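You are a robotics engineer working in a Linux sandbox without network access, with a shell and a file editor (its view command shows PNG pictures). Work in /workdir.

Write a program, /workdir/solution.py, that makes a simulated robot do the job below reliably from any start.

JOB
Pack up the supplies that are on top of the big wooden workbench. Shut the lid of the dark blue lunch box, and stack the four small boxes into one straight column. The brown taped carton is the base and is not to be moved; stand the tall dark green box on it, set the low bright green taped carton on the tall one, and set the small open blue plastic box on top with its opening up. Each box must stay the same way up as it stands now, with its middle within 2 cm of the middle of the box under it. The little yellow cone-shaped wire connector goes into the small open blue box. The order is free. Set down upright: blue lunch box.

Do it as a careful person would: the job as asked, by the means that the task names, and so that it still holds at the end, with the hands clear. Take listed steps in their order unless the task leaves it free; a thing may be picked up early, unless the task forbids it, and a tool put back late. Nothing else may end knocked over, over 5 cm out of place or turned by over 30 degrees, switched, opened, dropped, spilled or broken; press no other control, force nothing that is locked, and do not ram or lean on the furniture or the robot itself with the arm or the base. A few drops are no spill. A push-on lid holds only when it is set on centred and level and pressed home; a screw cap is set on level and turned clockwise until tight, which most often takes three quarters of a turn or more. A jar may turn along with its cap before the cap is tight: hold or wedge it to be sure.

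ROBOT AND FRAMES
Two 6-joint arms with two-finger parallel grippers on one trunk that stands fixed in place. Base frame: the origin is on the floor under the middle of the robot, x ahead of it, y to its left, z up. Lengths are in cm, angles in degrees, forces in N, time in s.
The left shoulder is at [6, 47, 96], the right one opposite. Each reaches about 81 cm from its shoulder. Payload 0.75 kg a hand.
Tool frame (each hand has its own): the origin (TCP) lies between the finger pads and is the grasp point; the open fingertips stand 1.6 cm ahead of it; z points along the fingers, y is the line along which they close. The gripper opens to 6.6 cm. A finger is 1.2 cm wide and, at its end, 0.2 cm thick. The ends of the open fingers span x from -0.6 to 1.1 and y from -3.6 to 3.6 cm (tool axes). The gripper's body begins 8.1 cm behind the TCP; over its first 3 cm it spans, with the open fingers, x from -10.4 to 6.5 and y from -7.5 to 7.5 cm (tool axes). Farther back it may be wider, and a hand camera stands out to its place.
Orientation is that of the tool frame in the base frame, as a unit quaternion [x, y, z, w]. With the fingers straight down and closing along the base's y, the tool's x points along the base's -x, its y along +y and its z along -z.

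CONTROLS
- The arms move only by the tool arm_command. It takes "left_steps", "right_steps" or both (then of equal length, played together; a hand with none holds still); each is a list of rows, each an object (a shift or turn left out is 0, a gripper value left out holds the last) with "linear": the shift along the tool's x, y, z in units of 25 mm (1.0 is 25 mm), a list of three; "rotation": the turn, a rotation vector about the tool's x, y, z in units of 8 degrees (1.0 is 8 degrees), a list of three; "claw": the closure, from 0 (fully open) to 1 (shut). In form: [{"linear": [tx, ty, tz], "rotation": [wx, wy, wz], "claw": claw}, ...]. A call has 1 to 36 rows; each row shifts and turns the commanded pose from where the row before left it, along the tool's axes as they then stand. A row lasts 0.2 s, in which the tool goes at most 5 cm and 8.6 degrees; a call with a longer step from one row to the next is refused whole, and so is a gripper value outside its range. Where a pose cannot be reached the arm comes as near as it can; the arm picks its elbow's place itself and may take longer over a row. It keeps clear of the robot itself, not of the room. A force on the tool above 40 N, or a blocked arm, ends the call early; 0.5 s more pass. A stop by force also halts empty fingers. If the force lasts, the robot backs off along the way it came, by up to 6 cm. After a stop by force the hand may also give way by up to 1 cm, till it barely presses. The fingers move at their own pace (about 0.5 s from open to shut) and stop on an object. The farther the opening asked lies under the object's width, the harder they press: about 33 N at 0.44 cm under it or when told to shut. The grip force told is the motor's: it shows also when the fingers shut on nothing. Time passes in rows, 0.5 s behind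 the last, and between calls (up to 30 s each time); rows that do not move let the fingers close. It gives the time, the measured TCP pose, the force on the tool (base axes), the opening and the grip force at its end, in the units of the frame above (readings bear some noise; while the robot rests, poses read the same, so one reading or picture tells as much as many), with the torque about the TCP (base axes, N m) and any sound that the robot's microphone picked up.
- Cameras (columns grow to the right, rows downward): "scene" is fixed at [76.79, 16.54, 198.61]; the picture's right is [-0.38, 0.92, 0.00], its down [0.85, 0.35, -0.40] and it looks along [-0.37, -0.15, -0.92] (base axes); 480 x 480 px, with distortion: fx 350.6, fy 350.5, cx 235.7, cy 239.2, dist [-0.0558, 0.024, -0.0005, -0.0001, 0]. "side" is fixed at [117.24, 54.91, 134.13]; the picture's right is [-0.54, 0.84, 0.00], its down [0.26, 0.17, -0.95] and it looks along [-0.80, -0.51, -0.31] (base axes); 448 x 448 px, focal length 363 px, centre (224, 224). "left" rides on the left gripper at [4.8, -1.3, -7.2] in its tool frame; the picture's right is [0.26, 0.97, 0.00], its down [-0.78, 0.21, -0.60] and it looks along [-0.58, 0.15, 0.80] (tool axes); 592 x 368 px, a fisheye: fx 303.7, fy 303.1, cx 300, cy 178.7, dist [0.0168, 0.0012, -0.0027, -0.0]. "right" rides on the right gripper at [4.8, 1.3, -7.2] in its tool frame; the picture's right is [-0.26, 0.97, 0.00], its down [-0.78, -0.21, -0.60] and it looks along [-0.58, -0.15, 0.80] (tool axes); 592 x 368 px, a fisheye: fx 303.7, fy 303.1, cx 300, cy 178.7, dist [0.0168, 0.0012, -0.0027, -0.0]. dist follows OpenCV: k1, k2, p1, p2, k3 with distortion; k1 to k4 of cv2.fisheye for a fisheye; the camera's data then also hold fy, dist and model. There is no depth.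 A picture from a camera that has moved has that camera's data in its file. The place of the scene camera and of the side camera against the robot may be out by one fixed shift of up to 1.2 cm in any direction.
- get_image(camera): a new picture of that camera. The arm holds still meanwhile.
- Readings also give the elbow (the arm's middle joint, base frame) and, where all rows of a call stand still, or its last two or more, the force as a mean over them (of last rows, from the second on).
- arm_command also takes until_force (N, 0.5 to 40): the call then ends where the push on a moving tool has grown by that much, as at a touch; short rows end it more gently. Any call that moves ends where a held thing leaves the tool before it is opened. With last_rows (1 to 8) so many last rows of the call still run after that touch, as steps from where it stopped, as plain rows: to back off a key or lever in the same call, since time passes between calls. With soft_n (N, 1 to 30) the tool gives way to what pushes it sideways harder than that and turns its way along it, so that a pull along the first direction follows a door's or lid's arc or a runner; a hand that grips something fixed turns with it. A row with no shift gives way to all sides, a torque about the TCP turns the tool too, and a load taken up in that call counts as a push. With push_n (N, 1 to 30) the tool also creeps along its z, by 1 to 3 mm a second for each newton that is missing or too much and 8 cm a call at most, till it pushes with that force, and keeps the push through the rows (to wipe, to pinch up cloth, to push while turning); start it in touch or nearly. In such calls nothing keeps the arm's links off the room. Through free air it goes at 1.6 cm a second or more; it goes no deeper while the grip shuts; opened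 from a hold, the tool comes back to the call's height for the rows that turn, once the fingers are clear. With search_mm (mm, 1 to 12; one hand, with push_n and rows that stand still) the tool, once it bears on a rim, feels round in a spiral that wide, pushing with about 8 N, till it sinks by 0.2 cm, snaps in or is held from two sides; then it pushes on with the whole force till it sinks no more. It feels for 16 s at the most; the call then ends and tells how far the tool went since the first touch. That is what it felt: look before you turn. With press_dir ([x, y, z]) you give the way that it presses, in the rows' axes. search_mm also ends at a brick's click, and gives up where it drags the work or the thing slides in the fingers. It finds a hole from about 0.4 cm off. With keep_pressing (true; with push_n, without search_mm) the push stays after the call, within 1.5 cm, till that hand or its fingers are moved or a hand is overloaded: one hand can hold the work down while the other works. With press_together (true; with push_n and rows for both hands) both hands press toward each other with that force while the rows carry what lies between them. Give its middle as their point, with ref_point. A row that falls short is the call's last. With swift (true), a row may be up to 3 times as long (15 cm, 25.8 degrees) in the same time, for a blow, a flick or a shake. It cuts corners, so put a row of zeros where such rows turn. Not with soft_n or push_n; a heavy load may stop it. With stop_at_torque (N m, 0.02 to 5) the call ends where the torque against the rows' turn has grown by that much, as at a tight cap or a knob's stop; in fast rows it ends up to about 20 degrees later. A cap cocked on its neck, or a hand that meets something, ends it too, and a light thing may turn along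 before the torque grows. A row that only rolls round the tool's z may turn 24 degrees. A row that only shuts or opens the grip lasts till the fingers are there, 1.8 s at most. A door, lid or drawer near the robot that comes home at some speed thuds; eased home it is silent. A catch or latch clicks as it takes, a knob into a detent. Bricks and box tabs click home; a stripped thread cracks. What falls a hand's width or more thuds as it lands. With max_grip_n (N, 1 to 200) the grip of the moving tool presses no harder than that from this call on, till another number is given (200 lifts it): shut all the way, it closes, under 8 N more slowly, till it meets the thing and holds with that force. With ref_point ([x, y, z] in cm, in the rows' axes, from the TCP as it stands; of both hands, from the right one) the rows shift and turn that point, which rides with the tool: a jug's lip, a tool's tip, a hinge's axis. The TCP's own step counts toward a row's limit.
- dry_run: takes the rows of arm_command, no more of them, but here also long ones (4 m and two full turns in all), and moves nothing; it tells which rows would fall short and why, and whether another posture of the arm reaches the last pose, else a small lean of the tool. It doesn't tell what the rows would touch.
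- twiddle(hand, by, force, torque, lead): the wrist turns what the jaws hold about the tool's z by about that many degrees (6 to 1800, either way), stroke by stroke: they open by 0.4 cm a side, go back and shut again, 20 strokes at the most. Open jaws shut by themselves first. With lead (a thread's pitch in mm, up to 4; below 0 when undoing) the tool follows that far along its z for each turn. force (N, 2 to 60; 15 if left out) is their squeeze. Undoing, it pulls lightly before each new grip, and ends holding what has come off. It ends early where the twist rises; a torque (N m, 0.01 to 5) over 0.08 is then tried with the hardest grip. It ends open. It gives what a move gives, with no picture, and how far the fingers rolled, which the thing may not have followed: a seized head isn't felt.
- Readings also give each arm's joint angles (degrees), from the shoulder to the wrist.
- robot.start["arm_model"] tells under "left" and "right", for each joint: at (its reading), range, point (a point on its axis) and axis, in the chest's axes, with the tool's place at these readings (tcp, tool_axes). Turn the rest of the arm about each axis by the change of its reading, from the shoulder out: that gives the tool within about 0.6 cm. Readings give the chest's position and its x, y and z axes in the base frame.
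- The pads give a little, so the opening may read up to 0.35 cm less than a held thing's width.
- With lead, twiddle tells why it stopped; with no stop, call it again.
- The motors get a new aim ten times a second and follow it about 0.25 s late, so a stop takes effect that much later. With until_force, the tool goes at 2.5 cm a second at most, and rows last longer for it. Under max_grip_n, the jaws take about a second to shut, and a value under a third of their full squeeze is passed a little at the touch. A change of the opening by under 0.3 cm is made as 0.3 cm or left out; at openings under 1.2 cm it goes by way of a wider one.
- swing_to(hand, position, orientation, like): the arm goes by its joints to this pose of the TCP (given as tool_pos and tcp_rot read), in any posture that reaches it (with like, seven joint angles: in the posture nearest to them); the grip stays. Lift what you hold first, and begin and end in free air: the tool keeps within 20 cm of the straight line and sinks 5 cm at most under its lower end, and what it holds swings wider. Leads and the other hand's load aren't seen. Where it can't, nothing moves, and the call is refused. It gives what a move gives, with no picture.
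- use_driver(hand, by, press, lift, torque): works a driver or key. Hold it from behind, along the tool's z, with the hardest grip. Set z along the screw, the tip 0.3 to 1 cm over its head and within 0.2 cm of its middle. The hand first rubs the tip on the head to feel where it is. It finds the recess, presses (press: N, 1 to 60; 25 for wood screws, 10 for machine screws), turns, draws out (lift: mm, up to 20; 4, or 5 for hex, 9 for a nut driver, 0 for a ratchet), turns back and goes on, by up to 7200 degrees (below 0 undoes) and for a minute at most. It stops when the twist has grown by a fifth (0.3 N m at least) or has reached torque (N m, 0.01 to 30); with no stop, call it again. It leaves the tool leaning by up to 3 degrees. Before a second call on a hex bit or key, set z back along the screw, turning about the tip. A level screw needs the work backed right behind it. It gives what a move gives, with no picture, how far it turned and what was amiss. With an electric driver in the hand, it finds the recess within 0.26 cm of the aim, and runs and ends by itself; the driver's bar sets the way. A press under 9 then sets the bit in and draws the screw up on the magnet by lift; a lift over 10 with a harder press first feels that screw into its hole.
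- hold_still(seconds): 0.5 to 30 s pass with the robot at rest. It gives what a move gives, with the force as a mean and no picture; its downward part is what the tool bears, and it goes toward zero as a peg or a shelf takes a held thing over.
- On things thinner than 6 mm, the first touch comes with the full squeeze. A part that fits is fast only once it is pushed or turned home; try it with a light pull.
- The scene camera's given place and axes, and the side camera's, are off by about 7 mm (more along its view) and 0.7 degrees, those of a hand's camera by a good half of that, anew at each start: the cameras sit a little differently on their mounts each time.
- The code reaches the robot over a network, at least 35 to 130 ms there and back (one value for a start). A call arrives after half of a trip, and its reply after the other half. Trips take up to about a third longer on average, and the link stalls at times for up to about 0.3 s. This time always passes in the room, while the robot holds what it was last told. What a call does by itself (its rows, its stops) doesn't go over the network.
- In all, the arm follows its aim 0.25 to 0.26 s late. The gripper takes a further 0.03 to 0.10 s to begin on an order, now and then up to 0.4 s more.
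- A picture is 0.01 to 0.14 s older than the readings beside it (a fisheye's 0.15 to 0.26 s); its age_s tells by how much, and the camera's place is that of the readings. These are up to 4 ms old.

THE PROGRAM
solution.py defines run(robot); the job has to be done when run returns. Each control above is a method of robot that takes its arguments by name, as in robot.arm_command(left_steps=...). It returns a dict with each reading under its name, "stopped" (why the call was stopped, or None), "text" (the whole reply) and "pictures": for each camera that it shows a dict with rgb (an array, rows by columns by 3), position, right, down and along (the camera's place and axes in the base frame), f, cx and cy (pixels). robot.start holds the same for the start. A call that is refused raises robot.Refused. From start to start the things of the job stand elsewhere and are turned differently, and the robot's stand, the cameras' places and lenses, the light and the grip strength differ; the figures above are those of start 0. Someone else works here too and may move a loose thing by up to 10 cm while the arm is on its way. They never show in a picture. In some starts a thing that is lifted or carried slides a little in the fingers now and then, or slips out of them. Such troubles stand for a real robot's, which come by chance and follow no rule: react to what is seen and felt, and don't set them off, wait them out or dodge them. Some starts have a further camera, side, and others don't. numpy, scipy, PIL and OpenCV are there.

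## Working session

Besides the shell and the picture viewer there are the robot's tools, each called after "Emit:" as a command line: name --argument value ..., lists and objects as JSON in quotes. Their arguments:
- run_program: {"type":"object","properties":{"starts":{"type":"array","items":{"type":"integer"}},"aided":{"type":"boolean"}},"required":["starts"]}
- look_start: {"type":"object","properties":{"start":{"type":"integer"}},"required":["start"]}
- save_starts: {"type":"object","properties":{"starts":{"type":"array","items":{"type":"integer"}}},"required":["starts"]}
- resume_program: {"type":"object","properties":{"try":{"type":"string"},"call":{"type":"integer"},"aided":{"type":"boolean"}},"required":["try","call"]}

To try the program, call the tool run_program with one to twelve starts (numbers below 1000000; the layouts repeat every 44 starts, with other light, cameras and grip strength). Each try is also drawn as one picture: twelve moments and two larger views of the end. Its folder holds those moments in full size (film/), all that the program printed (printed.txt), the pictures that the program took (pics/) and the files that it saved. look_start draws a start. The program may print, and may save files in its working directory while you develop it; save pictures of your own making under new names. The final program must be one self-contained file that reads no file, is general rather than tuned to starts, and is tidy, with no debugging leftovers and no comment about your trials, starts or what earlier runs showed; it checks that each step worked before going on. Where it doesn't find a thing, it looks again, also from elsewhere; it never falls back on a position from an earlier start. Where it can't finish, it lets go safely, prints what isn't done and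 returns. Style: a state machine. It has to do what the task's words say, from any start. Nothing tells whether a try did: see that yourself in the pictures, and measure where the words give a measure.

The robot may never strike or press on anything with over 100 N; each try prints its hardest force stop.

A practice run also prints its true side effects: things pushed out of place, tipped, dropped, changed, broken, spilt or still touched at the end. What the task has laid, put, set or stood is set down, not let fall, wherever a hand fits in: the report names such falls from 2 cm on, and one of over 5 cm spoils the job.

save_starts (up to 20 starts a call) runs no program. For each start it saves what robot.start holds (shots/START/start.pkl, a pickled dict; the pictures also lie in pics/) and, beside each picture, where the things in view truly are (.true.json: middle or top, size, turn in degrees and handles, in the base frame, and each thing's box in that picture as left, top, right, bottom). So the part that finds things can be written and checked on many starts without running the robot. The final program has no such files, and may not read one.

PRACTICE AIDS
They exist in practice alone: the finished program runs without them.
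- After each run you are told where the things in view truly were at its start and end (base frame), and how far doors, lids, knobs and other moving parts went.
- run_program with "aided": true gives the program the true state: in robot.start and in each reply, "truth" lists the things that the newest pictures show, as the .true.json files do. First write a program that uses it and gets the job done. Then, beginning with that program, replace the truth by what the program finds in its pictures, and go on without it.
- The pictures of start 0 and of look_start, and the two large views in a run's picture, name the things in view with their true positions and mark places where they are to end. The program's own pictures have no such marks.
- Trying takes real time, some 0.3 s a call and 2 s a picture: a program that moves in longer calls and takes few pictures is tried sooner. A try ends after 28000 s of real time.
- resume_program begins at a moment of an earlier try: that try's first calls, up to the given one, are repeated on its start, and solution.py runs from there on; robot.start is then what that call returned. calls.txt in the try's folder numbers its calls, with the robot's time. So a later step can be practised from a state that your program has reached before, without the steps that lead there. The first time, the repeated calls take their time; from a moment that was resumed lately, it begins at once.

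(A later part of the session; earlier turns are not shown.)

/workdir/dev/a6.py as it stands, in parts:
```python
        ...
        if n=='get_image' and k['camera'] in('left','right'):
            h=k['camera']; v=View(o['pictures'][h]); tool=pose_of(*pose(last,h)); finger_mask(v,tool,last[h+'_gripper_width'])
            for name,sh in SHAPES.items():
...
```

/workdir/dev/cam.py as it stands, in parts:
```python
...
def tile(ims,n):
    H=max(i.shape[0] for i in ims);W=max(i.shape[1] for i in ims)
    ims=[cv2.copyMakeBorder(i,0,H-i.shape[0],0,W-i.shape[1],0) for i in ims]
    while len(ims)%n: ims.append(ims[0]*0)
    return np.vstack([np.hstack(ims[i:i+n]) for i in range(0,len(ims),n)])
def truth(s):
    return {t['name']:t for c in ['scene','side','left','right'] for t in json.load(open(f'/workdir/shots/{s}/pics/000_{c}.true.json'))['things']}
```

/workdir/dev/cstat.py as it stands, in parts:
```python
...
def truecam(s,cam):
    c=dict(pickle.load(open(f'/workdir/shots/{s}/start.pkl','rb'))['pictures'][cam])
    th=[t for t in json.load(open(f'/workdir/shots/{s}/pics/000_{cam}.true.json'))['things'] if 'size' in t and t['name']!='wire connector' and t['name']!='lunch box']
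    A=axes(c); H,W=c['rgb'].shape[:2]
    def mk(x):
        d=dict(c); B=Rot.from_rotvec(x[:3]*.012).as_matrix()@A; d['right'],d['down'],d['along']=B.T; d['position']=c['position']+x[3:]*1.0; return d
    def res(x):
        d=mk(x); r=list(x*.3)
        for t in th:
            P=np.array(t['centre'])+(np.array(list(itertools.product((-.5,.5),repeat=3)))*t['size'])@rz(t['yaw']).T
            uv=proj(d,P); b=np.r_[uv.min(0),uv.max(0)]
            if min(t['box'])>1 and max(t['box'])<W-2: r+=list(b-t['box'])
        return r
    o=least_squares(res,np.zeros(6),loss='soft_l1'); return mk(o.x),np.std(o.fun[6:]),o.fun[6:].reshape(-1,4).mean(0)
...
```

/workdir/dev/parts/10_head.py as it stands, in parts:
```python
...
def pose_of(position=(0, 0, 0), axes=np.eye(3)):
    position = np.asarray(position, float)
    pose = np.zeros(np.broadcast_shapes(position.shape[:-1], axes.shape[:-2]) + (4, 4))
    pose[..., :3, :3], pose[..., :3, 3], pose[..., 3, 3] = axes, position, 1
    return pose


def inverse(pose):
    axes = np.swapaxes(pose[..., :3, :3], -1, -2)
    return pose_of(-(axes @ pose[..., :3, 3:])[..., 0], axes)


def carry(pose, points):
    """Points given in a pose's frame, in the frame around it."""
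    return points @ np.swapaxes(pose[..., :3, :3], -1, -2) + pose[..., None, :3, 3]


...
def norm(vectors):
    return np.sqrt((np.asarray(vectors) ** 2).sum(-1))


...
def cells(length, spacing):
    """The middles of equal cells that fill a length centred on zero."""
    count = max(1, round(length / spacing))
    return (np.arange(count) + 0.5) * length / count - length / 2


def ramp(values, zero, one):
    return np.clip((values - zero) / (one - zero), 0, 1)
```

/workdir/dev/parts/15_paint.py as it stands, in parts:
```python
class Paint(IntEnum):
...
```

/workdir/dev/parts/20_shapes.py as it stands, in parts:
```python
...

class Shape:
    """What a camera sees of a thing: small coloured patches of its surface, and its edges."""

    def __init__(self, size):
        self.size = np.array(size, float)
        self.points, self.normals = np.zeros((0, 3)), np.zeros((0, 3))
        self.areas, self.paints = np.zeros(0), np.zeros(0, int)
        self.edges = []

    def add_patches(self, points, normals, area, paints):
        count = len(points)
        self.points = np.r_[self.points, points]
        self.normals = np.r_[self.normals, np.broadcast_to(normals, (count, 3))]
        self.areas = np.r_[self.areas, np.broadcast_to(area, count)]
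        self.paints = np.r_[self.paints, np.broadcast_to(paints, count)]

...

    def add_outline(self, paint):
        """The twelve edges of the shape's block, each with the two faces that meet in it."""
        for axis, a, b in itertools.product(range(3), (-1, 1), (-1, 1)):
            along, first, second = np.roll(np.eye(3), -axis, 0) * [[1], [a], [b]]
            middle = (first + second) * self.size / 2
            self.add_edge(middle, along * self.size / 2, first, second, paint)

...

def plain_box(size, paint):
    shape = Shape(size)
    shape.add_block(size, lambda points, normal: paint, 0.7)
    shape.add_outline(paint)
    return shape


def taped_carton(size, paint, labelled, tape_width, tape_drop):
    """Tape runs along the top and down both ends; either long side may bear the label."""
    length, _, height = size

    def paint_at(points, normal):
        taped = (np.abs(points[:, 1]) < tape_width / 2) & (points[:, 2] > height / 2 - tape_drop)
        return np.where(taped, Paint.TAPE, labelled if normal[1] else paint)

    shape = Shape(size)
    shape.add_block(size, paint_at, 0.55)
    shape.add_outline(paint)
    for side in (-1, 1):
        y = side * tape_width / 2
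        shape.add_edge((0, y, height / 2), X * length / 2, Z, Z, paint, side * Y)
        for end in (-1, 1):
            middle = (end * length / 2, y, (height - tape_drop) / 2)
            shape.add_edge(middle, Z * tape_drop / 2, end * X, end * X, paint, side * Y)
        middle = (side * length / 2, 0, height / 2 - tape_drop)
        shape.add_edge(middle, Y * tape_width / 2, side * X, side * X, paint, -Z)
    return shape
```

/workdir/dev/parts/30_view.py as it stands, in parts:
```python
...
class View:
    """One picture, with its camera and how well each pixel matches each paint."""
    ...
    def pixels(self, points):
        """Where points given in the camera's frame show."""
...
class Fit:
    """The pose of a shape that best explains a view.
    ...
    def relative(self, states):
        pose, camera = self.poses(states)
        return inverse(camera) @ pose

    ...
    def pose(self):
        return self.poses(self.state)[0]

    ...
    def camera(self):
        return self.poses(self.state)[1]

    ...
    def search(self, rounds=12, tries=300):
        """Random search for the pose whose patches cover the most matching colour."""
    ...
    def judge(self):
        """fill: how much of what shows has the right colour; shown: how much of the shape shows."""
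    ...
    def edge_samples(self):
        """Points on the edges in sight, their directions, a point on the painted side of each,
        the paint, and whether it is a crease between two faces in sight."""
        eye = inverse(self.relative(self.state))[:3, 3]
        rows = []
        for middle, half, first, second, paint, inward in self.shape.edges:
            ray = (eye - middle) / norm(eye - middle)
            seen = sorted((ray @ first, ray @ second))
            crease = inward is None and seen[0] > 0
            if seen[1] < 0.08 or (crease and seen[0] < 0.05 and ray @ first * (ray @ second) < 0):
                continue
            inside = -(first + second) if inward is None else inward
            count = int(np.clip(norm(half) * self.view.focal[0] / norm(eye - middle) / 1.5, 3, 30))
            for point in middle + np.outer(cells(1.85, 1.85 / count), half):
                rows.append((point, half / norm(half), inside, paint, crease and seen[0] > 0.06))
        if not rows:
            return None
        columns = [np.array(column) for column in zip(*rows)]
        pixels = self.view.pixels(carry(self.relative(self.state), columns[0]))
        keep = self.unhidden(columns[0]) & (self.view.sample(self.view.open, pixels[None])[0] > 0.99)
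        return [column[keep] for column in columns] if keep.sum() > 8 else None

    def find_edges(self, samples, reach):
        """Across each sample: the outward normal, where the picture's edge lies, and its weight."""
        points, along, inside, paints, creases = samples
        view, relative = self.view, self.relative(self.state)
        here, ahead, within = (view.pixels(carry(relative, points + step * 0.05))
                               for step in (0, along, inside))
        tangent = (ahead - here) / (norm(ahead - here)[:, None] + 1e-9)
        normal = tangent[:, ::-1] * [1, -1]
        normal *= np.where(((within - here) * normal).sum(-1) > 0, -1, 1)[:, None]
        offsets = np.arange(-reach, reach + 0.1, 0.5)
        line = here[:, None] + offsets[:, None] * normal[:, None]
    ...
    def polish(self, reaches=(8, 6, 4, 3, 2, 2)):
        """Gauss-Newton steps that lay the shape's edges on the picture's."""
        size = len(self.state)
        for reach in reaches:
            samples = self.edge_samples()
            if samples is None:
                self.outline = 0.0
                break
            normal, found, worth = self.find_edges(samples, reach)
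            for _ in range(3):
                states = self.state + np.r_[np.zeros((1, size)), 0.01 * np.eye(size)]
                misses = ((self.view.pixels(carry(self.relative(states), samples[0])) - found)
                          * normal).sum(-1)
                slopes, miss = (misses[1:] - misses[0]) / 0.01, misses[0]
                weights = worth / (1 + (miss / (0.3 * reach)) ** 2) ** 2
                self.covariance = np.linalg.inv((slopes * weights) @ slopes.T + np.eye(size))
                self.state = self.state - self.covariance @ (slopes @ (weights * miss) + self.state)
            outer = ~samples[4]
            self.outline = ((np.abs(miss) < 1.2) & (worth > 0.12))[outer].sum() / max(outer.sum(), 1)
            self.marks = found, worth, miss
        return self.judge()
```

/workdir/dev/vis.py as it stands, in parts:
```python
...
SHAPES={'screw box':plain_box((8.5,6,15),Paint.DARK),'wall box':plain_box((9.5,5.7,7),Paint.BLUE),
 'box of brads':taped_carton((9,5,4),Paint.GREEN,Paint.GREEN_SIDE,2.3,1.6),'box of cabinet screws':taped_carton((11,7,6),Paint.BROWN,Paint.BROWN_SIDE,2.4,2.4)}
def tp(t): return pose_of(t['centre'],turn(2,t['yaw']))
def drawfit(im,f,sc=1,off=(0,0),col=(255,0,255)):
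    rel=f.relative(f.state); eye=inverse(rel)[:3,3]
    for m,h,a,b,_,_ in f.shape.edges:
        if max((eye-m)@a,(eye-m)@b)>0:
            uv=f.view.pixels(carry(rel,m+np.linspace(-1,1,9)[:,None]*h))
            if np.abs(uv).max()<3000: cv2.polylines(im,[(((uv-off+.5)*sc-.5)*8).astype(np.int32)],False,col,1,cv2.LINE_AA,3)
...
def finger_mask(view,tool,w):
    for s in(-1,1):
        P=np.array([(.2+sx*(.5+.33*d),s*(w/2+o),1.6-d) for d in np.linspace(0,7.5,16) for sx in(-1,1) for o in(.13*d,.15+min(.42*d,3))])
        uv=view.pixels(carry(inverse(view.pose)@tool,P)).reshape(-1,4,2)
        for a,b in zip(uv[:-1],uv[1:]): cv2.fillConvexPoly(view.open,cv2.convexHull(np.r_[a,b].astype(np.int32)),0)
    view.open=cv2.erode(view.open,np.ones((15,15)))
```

View /workdir/dev/a.png

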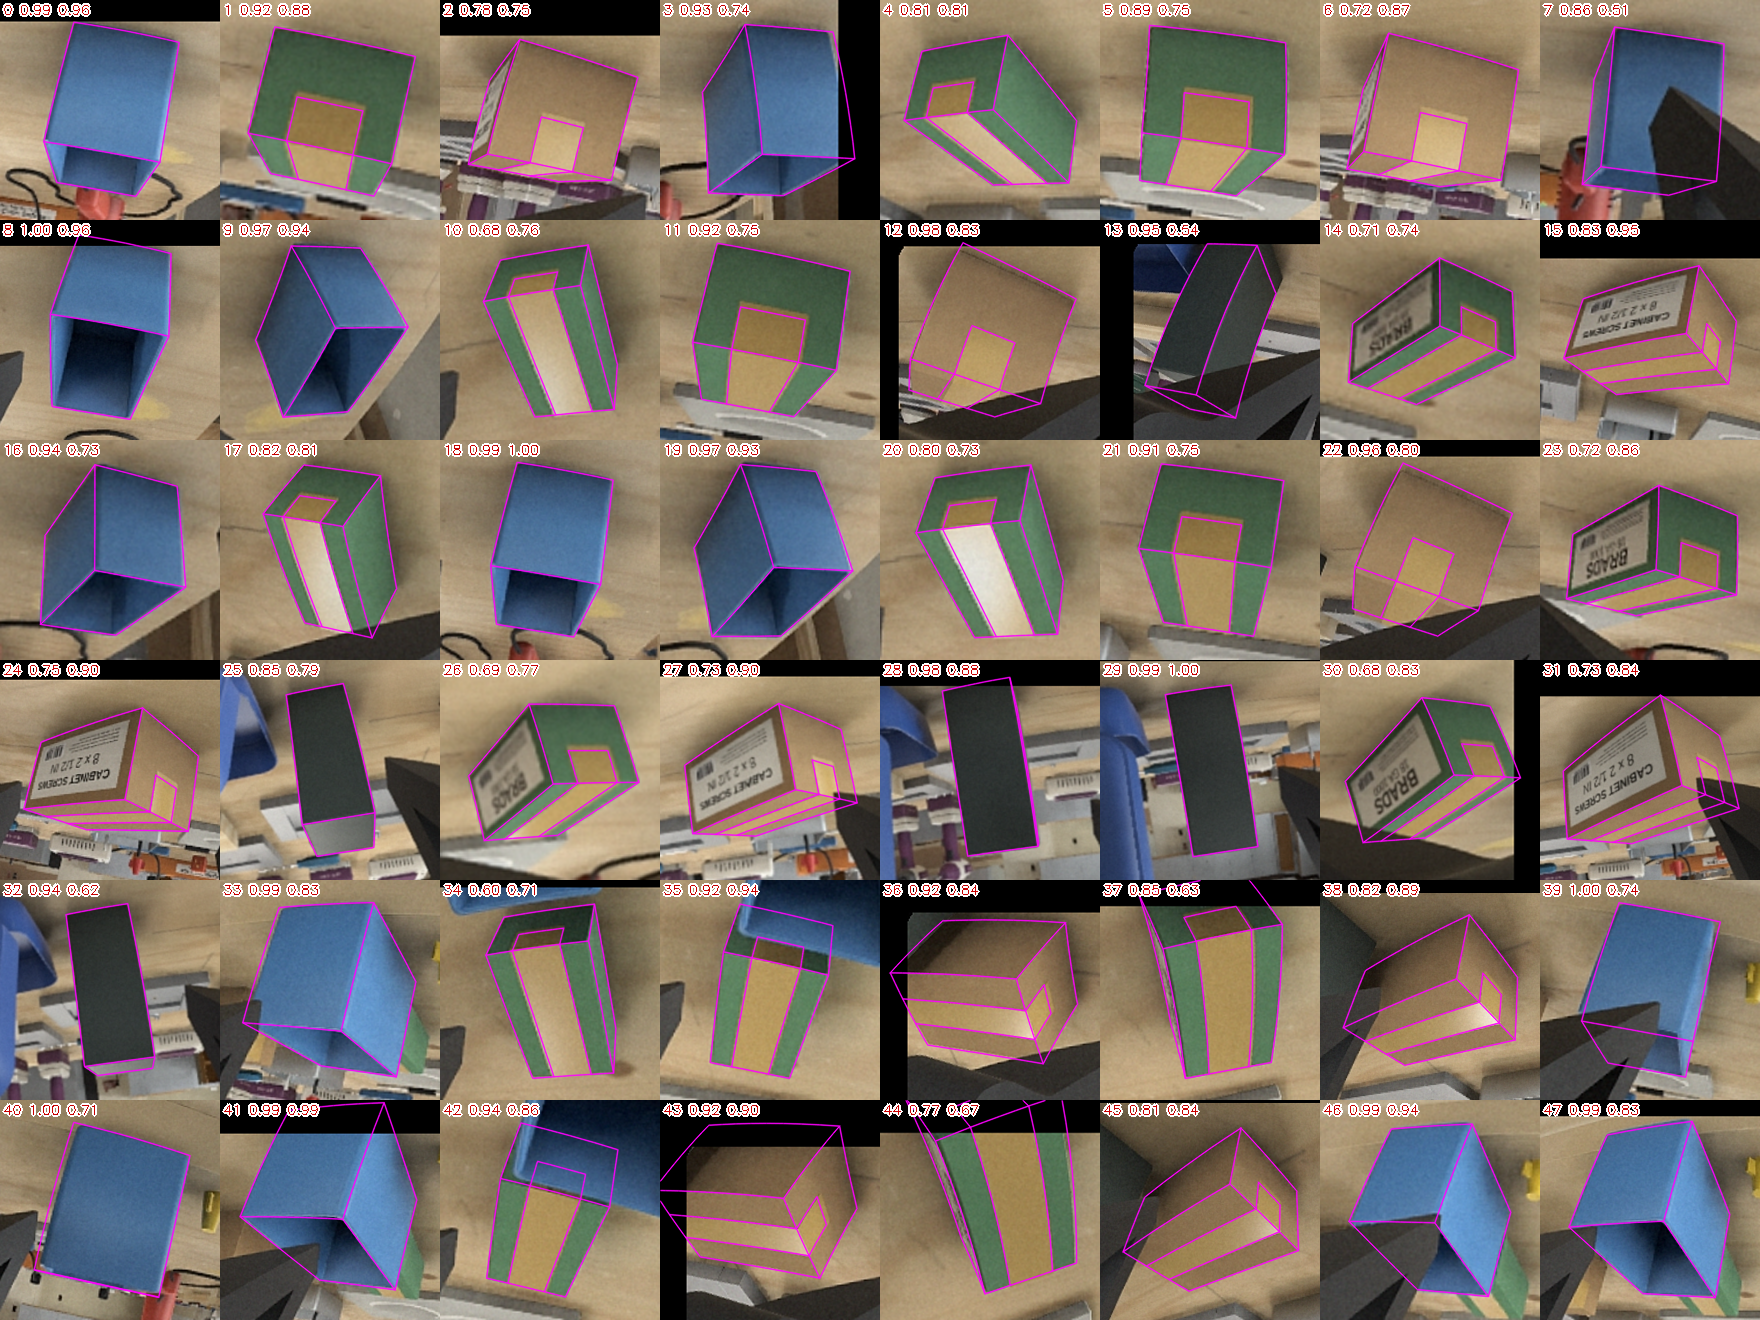

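```bash
cd /workdir/dev; python3 - <<'E'
import re
p='parts/20_shapes.py'; s=open(p).read()
s=s.replace('''class Shape:
    """What a camera''','''@dataclass
class Edge:
    """A straight edge, where two faces meet or where two paints meet on one face."""
    middle: np.ndarray
    half: np.ndarray
    faces: tuple
    paint: Paint
    inward: np.ndarray
    radius: float = 0.0
    crease_shift: np.ndarray = 0.0


class Shape:
    """What a camera''')
a=s.index('    def add_outline'); b=s.index('def plain_box')
s=s[:a]+'''    def add_outline(self, paint, corner=0.0, wall=0.0):
        """The twelve edges; upright ones may be rounded, and an open top has walls."""
        for axis, a, b in itertools.product(range(3), (-1, 1), (-1, 1)):
            along, first, second = np.roll(np.eye(3), -axis, 0) * [[1], [a], [b]]
            outward = first + second
            self.edges.append(Edge(outward * self.size / 2, along * (self.size / 2 - corner),
                                   (first, second), paint, -outward, corner * (axis == 2),
                                   -wall * (outward - Z) * (outward[2] > 0)))


'''+s[b:]
s=s.replace("def plain_box(size, paint):","def plain_box(size, paint, corner=0.0, wall=0.0):").replace("0.7)\n    shape.add_outline(paint)","0.7)\n    shape.add_outline(paint, corner, wall)")
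a=s.index('    for side in (-1, 1):\n        y = side'); 
s=s[:a]+'''    for side in (-1, 1):
        across = side * Y * tape_width / 2
        shape.edges.append(Edge(across + Z * height / 2, X * length / 2, (Z,), paint, side * Y))
        for end in (-X, X):
            middle = end * length / 2 + across + Z * (height - tape_drop) / 2
            shape.edges.append(Edge(middle, Z * tape_drop / 2, (end,), paint, side * Y))
        middle = side * X * length / 2 + Z * (height / 2 - tape_drop)
        shape.edges.append(Edge(middle, Y * tape_width / 2, (side * X,), paint, -Z))
    return shape


'''
open(p,'w').write(s)
p='parts/30_view.py'; s=open(p).read()
a=s.index('        for middle, half, first, second, paint, inward in'); b=s.index('        if not rows:')
s=s[:a]+'''        for index, edge in enumerate(self.shape.edges):
            middle, along = edge.middle, edge.half / norm(edge.half)
            ray = (eye - middle) / norm(eye - middle)
            seen = [ray @ face for face in edge.faces]
            crease = len(seen) == 2 and min(seen) > 0.04
            if max(seen) < 0.04 or (crease and edge.radius):
                continue
            if crease:
                middle = middle + edge.crease_shift
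            elif edge.radius:
                aside = np.cross(along, ray) / norm(np.cross(along, ray))
                middle = middle + edge.radius * (edge.inward - aside * np.sign(aside @ edge.inward))
            count = int(np.clip(norm(edge.half) * self.view.focal[0] / norm(eye - middle) / 1.5, 3, 30))
            for point in middle + np.outer(cells(1.85, 1.85 / count), edge.half):
                rows.append((point, along, edge.inward, edge.paint, crease, index))
'''+s[b:]
s=s.replace("points, along, inside, paints, creases = samples","points, along, inside, paints, creases = samples[:5]").replace("self.marks = found, worth, miss","self.marks = found, worth, miss, samples")
open(p,'w').write(s)
p='vis.py'; s=open(p).read()
s=s.replace("""    for m,h,a,b,_,_ in f.shape.edges:
        if max((eye-m)@a,(eye-m)@b)>0:""","""    for e in f.shape.edges:
        m,h=e.middle,e.half
        if max((eye-m)@a for a in e.faces)>0:""")
open(p,'w').write(s)
E
cat > a7.py <<'E'
from vis import *
views=[]
for run,s in(('007_start10',10),('007_start18',18),('004_start0',0)):
    log=pickle.load(open(f'/workdir/runs/{run}/log.pkl','rb')); T=truth(s)
    for n,k,o in log:
        if 'left_tool_pos' in o: last=o
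        if n=='get_image' and k['camera'] in('left','right'):
            h=k['camera']; v=View(o['pictures'][h]); tool=pose_of(*pose(last,h)); finger_mask(v,tool,last[h+'_gripper_width'])
            for name,sh in SHAPES.items():
                bl=[(tp(T[m]),SHAPES[m].size+.6) for m in SHAPES if m!=name]
                f=Fit(v,sh,tp(T[name]),np.zeros(6),[.8,.8,.8,3.5,3.5,3.5],tool[:3,3],bl).judge()
                if f.shown<.75 or norm(f.relative(f.state)[:3,3])>36: continue
                f.search().polish(); views.append((name,f,f.state.copy()))
from scipy.optimize import minimize
def cost(name,sh):
    c=[]
    for n,f,st in views:
        if n==name:
            f.shape=sh; f.state=st.copy(); f.polish((4,3,3)); _,w,m,_=f.marks; c.append((w*m*m/(m*m+.6)).sum()/w.sum())
    return np.mean(c)
for name,mk,x0 in(('wall box',lambda x:plain_box((9.5,5.7,7),Paint.BLUE,abs(x[0])+1e-3,x[1]),[.4,.2]),('screw box',lambda x:plain_box((8.5,6+x[1],15),Paint.DARK,abs(x[0])+1e-3),[.1,0.]),
   ('box of brads',lambda x:taped_carton((9,5,4),Paint.GREEN,Paint.GREEN_SIDE,*x),[2.3,1.8]),('box of cabinet screws',lambda x:taped_carton((11,7,6),Paint.BROWN,Paint.BROWN_SIDE,*x),[2.4,2.6])):
    x0=np.array(x0); o=minimize(lambda x:cost(name,mk(x)),x0,method='Nelder-Mead',options=dict(initial_simplex=x0+np.array([[0,0],[.12,0],[0,.12]]),maxfev=30)); print(name,o.x.round(2),o.fun,cost(name,SHAPES[name]))
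E
python3 a7.py
cat > a8.py <<'E'
from vis import *
from scipy.optimize import least_squares
def fingers(x,w=6.6):
    sh=Shape((1,1,1))
    for s in(-1,1):
        P=np.array([[x[0],x[1],-1.2],[x[2],x[3],1.6],[x[2],0,1.6],[x[4],0,1.6],[x[5],x[6],-1.2]])+[0,w/2,0]; P*= [1,s,1]; mid=P.mean(0)
        for i in(0,2,3): sh.edges.append(Edge((P[i]+P[i+1])/2,(P[i+1]-P[i])/2,(-Z+X,),Paint.DARK,mid-(P[i]+P[i+1])/2+(0 if i==2 else 0)))
    sh.add_patches(np.zeros((1,3)),-Z,1,0); return sh
x=np.array([1.5,1.2,.68,.12,-.27,-1.1,.35]); F=[]
for s in range(0,60):
    st=pickle.load(open(f'/workdir/shots/{s}/start.pkl','rb'))
    for h in('left','right'):
        v=View(st['pictures'][h]); v.matches[Paint.DARK]=ramp(v.opponent[...,0],95,70); v.matches=v.matches[:4].copy(); tool=pose_of(*pose(st,h)); F.append((v,tool,st[h+'_gripper_width']))
    if s>=24: break
for it in range(4):
    fits=[Fit(v,fingers(x,w),tool,np.zeros(6),[.25,.25,.25,.3,.3,.3],v.pose[:3,3]).polish((14,10,6,4,3,3)) for v,tool,w in F]
    data=[]
    for f,(v,tool,w) in zip(fits,F):
        S=f.edge_samples(); n,found,wo=f.find_edges(S,4); E=f.shape.edges
        t=np.array([(p-E[i].middle)@E[i].half/(E[i].half@E[i].half) for p,i in zip(S[0],S[5])]); data.append((f,w,S[5],t,n,found,wo))
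    def res(y):
        r=[]
        for k,(f,w,idx,t,n,found,wo) in enumerate(data):
            E=fingers(y[:7],w).edges; P=np.array([e.middle for e in E])[idx]+t[:,None]*np.array([e.half for e in E])[idx]
            r.append(((f.view.pixels(carry(f.relative(f.state),P))-found)*n).sum(-1)*np.sqrt(wo))
        return np.concatenate(r)
    o=least_squares(res,x,loss='cauchy'); x=o.x
    e=np.array([carry(inverse(tool),f.camera[None,:3,3])[0]-carry(inverse(tool),v.pose[None,:3,3])[0] for f,(v,tool,w) in zip(fits,F)])
    print(x.round(2),np.median(np.abs(o.fun)).round(2),e.mean(0).round(2),e.std(0).round(2),np.percentile([f.outline for f in fits],[0,10,50]).round(2))
ims=[]
for f in sorted(fits,key=lambda f:f.outline)[:12:2]:
    im=cv2.resize(f.view.rgb[60:260,130:470].astype(np.uint8),None,fx=1.5,fy=1.5); drawfit(im,f,1.5,np.array([130,60])); ims.append(im)
cv2.imwrite('/workdir/dev/a.png',tile(ims,3)[...,::-1])
E
python3 a8.py
```

```text
wall box [0.24 0.27] 0.05800533261148057 0.18341592898049772
screw box [ 0.2  -0.02] 0.09333830056622361 0.11354014931884675
box of brads [2.48 1.84] 0.09153482518634556 0.2513937454692986
box of cabinet screws [2.42 2.77] 0.17562149713047304 0.18052209716962286
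[ 1.4   1.33  0.81  0.08 -0.18 -1.22  0.32] 0.42 [-0.07  0.03  0.16] [0.26 0.17 0.36] [0.21 0.32 0.51]
[ 1.4   1.3   0.8   0.15 -0.17 -1.2   0.3 ] 0.12 [-0.04  0.03  0.14] [0.27 0.17 0.4 ] [0.29 0.66 0.97]
[ 1.4   1.31  0.81  0.16 -0.17 -1.19  0.29] 0.09 [-0.05  0.02  0.12] [0.27 0.18 0.39] [0.29 0.66 0.98]
[ 1.39  1.31  0.81  0.16 -0.17 -1.18  0.28] 0.09 [-0.05  0.02  0.1 ] [0.27 0.17 0.39] [0.29 0.48 0.97]
```

View /workdir/dev/a.png

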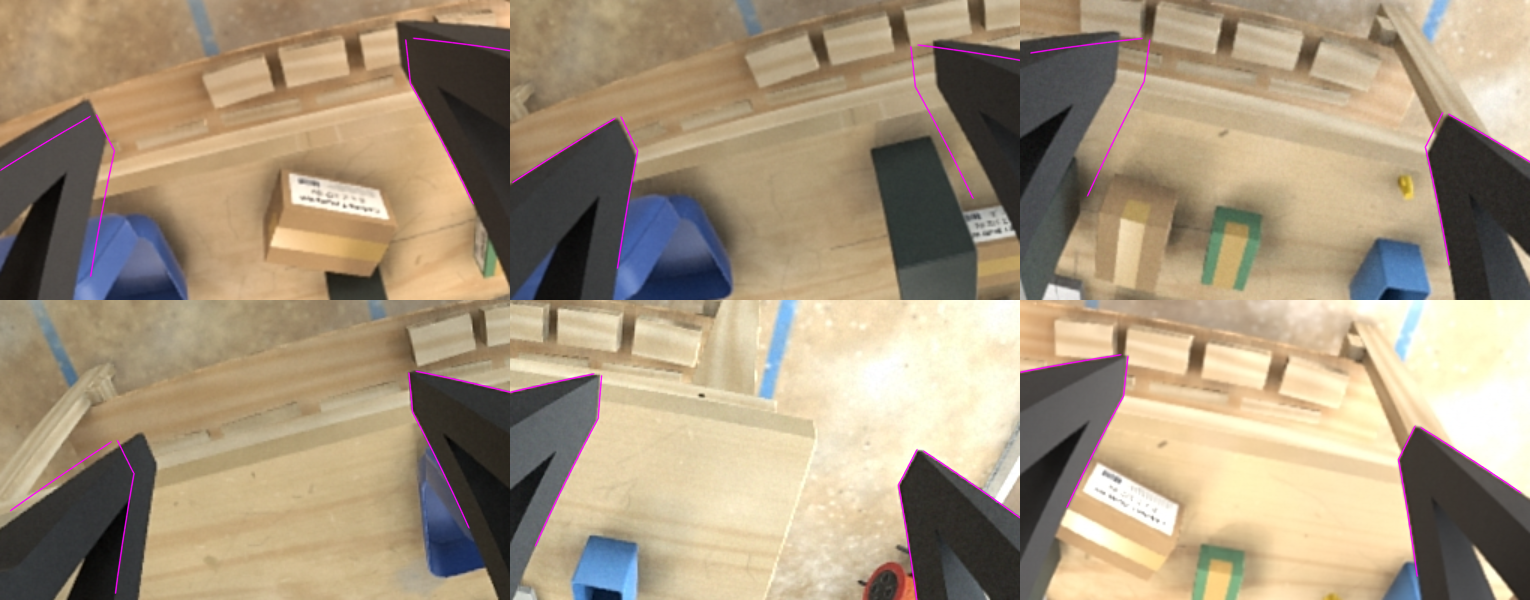

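```bash
cd /workdir; ls; ls dev dev/parts runs; wc -l dev/parts/*; cat dev/parts/10_head.py dev/parts/15_paint.py dev/parts/20_shapes.py
```

```text
dev
pics
runs
shots
solution.py
start0
dev:
a.png
a1.py
a2.py
a3.py
a4.py
a5.py
a6.py
a7.py
a8.py
b.png
c.png
cam.py
core0.py
cstat.py
e1.py
e2.py
e3.py
e4.py
kin.py
m1.png
m2.png
m3.png
mont.py
parts
pm.py
summ.py
vis.py
z1.png
zoom.py

dev/parts:
10_head.py
15_paint.py
20_shapes.py
30_view.py

runs:
004_start0
005_start10
006_start10
007_start10
007_start18
007_start27
007_start3
  103 dev/parts/10_head.py
   12 dev/parts/15_paint.py
   79 dev/parts/20_shapes.py
  263 dev/parts/30_view.py
  457 total
"""Shut the lunch box, put the wire connector into the open box and stack the four boxes.

The scene camera gives the layout. A hand's own camera lines its fingers up with what it grips,
and the other hand's camera watches each box on to the column. Boxes that the stacking arm
cannot reach are passed to it by way of the bench.

Lengths are in cm, angles in degrees, forces in N. A pose is a 4 x 4 matrix in the base frame.
"""
import itertools
from dataclasses import dataclass
from enum import Enum, IntEnum, auto

import cv2
import numpy as np
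from scipy.spatial.transform import Rotation

BENCH = 90.0
WORK_AREA = ((40.0, 82.0), (-64.0, 66.0))
X, Y, Z = np.eye(3)
RANDOM = np.random.default_rng(0)


class Trouble(Exception):
    """A step did not work out."""


# ---------------------------------------------------------------------------------- geometry

def turn(axis, degrees):
    """Rotation matrices about axis 0, 1 or 2."""
    angle = np.radians(np.asarray(degrees, float))
    i, j = (axis + 1) % 3, (axis + 2) % 3
    matrix = np.zeros(angle.shape + (3, 3))
    matrix[..., axis, axis] = 1
    matrix[..., i, i] = matrix[..., j, j] = np.cos(angle)
    matrix[..., j, i], matrix[..., i, j] = np.sin(angle), -np.sin(angle)
    return matrix


def pose_of(position=(0, 0, 0), axes=np.eye(3)):
    position = np.asarray(position, float)
    pose = np.zeros(np.broadcast_shapes(position.shape[:-1], axes.shape[:-2]) + (4, 4))
    pose[..., :3, :3], pose[..., :3, 3], pose[..., 3, 3] = axes, position, 1
    return pose


def inverse(pose):
    axes = np.swapaxes(pose[..., :3, :3], -1, -2)
    return pose_of(-(axes @ pose[..., :3, 3:])[..., 0], axes)


def carry(pose, points):
    """Points given in a pose's frame, in the frame around it."""
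    return points @ np.swapaxes(pose[..., :3, :3], -1, -2) + pose[..., None, :3, 3]


def shifted(pose, shift):
    return pose_of(shift) @ pose


def twist(values, pivot):
    """The motion by a shift and a rotation vector (six values) about a pivot."""
    axes = Rotation.from_rotvec(values[..., 3:].reshape(-1, 3), degrees=True).as_matrix()
    axes = axes.reshape(values.shape[:-1] + (3, 3))
    return pose_of(values[..., :3] + pivot - axes @ pivot, axes)


def between(start, end):
    """The shift and the rotation vector, in base axes, from one pose to another."""
    turned = Rotation.from_matrix(end[:3, :3] @ start[:3, :3].T).as_rotvec(degrees=True)
    return np.r_[end[:3, 3] - start[:3, 3], turned]


def wrap(angle, period=360):
    return (angle + period / 2) % period - period / 2


def heading(vector):
    return np.degrees(np.arctan2(vector[..., 1], vector[..., 0]))


def lean(pose):
    return np.degrees(np.arccos(np.clip(pose[..., 2, 2], -1, 1)))


def norm(vectors):
    return np.sqrt((np.asarray(vectors) ** 2).sum(-1))


def grid(*ranges):
    return np.stack(np.meshgrid(*ranges, indexing="ij"), -1).reshape(-1, len(ranges))


def cells(length, spacing):
    """The middles of equal cells that fill a length centred on zero."""
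    count = max(1, round(length / spacing))
    return (np.arange(count) + 0.5) * length / count - length / 2


def ramp(values, zero, one):
    return np.clip((values - zero) / (one - zero), 0, 1)


class Paint(IntEnum):
    BLUE = 0
    NAVY = 1
    GREEN = 2
    DARK = 3
    YELLOW = 4
    BROWN = 5
    TAPE = 6
    GREEN_SIDE = 7
    BROWN_SIDE = 8


# ------------------------------------------------------------------------------------ shapes

@dataclass
class Edge:
    """A straight edge, where two faces meet or where two paints meet on one face."""
    middle: np.ndarray
    half: np.ndarray
    faces: tuple
    paint: Paint
    inward: np.ndarray
    radius: float = 0.0
    crease_shift: np.ndarray = 0.0


class Shape:
    """What a camera sees of a thing: small coloured patches of its surface, and its edges."""

    def __init__(self, size):
        self.size = np.array(size, float)
        self.points, self.normals = np.zeros((0, 3)), np.zeros((0, 3))
        self.areas, self.paints = np.zeros(0), np.zeros(0, int)
        self.edges = []

    def add_patches(self, points, normals, area, paints):
        count = len(points)
        self.points = np.r_[self.points, points]
        self.normals = np.r_[self.normals, np.broadcast_to(normals, (count, 3))]
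        self.areas = np.r_[self.areas, np.broadcast_to(area, count)]
        self.paints = np.r_[self.paints, np.broadcast_to(paints, count)]

    def add_block(self, size, paint_at, spacing, pose=np.eye(4)):
        """The six faces of a block; paint_at(points, normal) tells their colours."""
        size = np.array(size, float)
        for axis, side in itertools.product(range(3), (-1, 1)):
            ranges = [cells(length, spacing) for length in size]
            ranges[axis] = [side * size[axis] / 2]
            points, normal = grid(*ranges), side * np.eye(3)[axis]
            self.add_patches(carry(pose, points), pose[:3, :3] @ normal,
                             size.prod() / size[axis] / len(points), paint_at(points, normal))

    def add_outline(self, paint, corner=0.0, wall=0.0):
        """The twelve edges; upright ones may be rounded, and an open top has walls."""
        for axis, a, b in itertools.product(range(3), (-1, 1), (-1, 1)):
            along, first, second = np.roll(np.eye(3), -axis, 0) * [[1], [a], [b]]
            outward = first + second
            self.edges.append(Edge(outward * self.size / 2, along * (self.size / 2 - corner),
                                   (first, second), paint, -outward, corner * (axis == 2),
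                                   -wall * (outward - Z) * (outward[2] > 0)))


def plain_box(size, paint, corner=0.0, wall=0.0):
    shape = Shape(size)
    shape.add_block(size, lambda points, normal: paint, 0.7)
    shape.add_outline(paint, corner, wall)
    return shape


def taped_carton(size, paint, labelled, tape_width, tape_drop):
    """Tape runs along the top and down both ends; either long side may bear the label."""
    length, _, height = size

    def paint_at(points, normal):
        taped = (np.abs(points[:, 1]) < tape_width / 2) & (points[:, 2] > height / 2 - tape_drop)
        return np.where(taped, Paint.TAPE, labelled if normal[1] else paint)

    shape = Shape(size)
    shape.add_block(size, paint_at, 0.55)
    shape.add_outline(paint)
    for side in (-1, 1):
        across = side * Y * tape_width / 2
        shape.edges.append(Edge(across + Z * height / 2, X * length / 2, (Z,), paint, side * Y))
        for end in (-X, X):
            middle = end * length / 2 + across + Z * (height - tape_drop) / 2
            shape.edges.append(Edge(middle, Z * tape_drop / 2, (end,), paint, side * Y))
        middle = side * X * length / 2 + Z * (height / 2 - tape_drop)
        shape.edges.append(Edge(middle, Y * tape_width / 2, (side * X,), paint, -Z))
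    return shape
```

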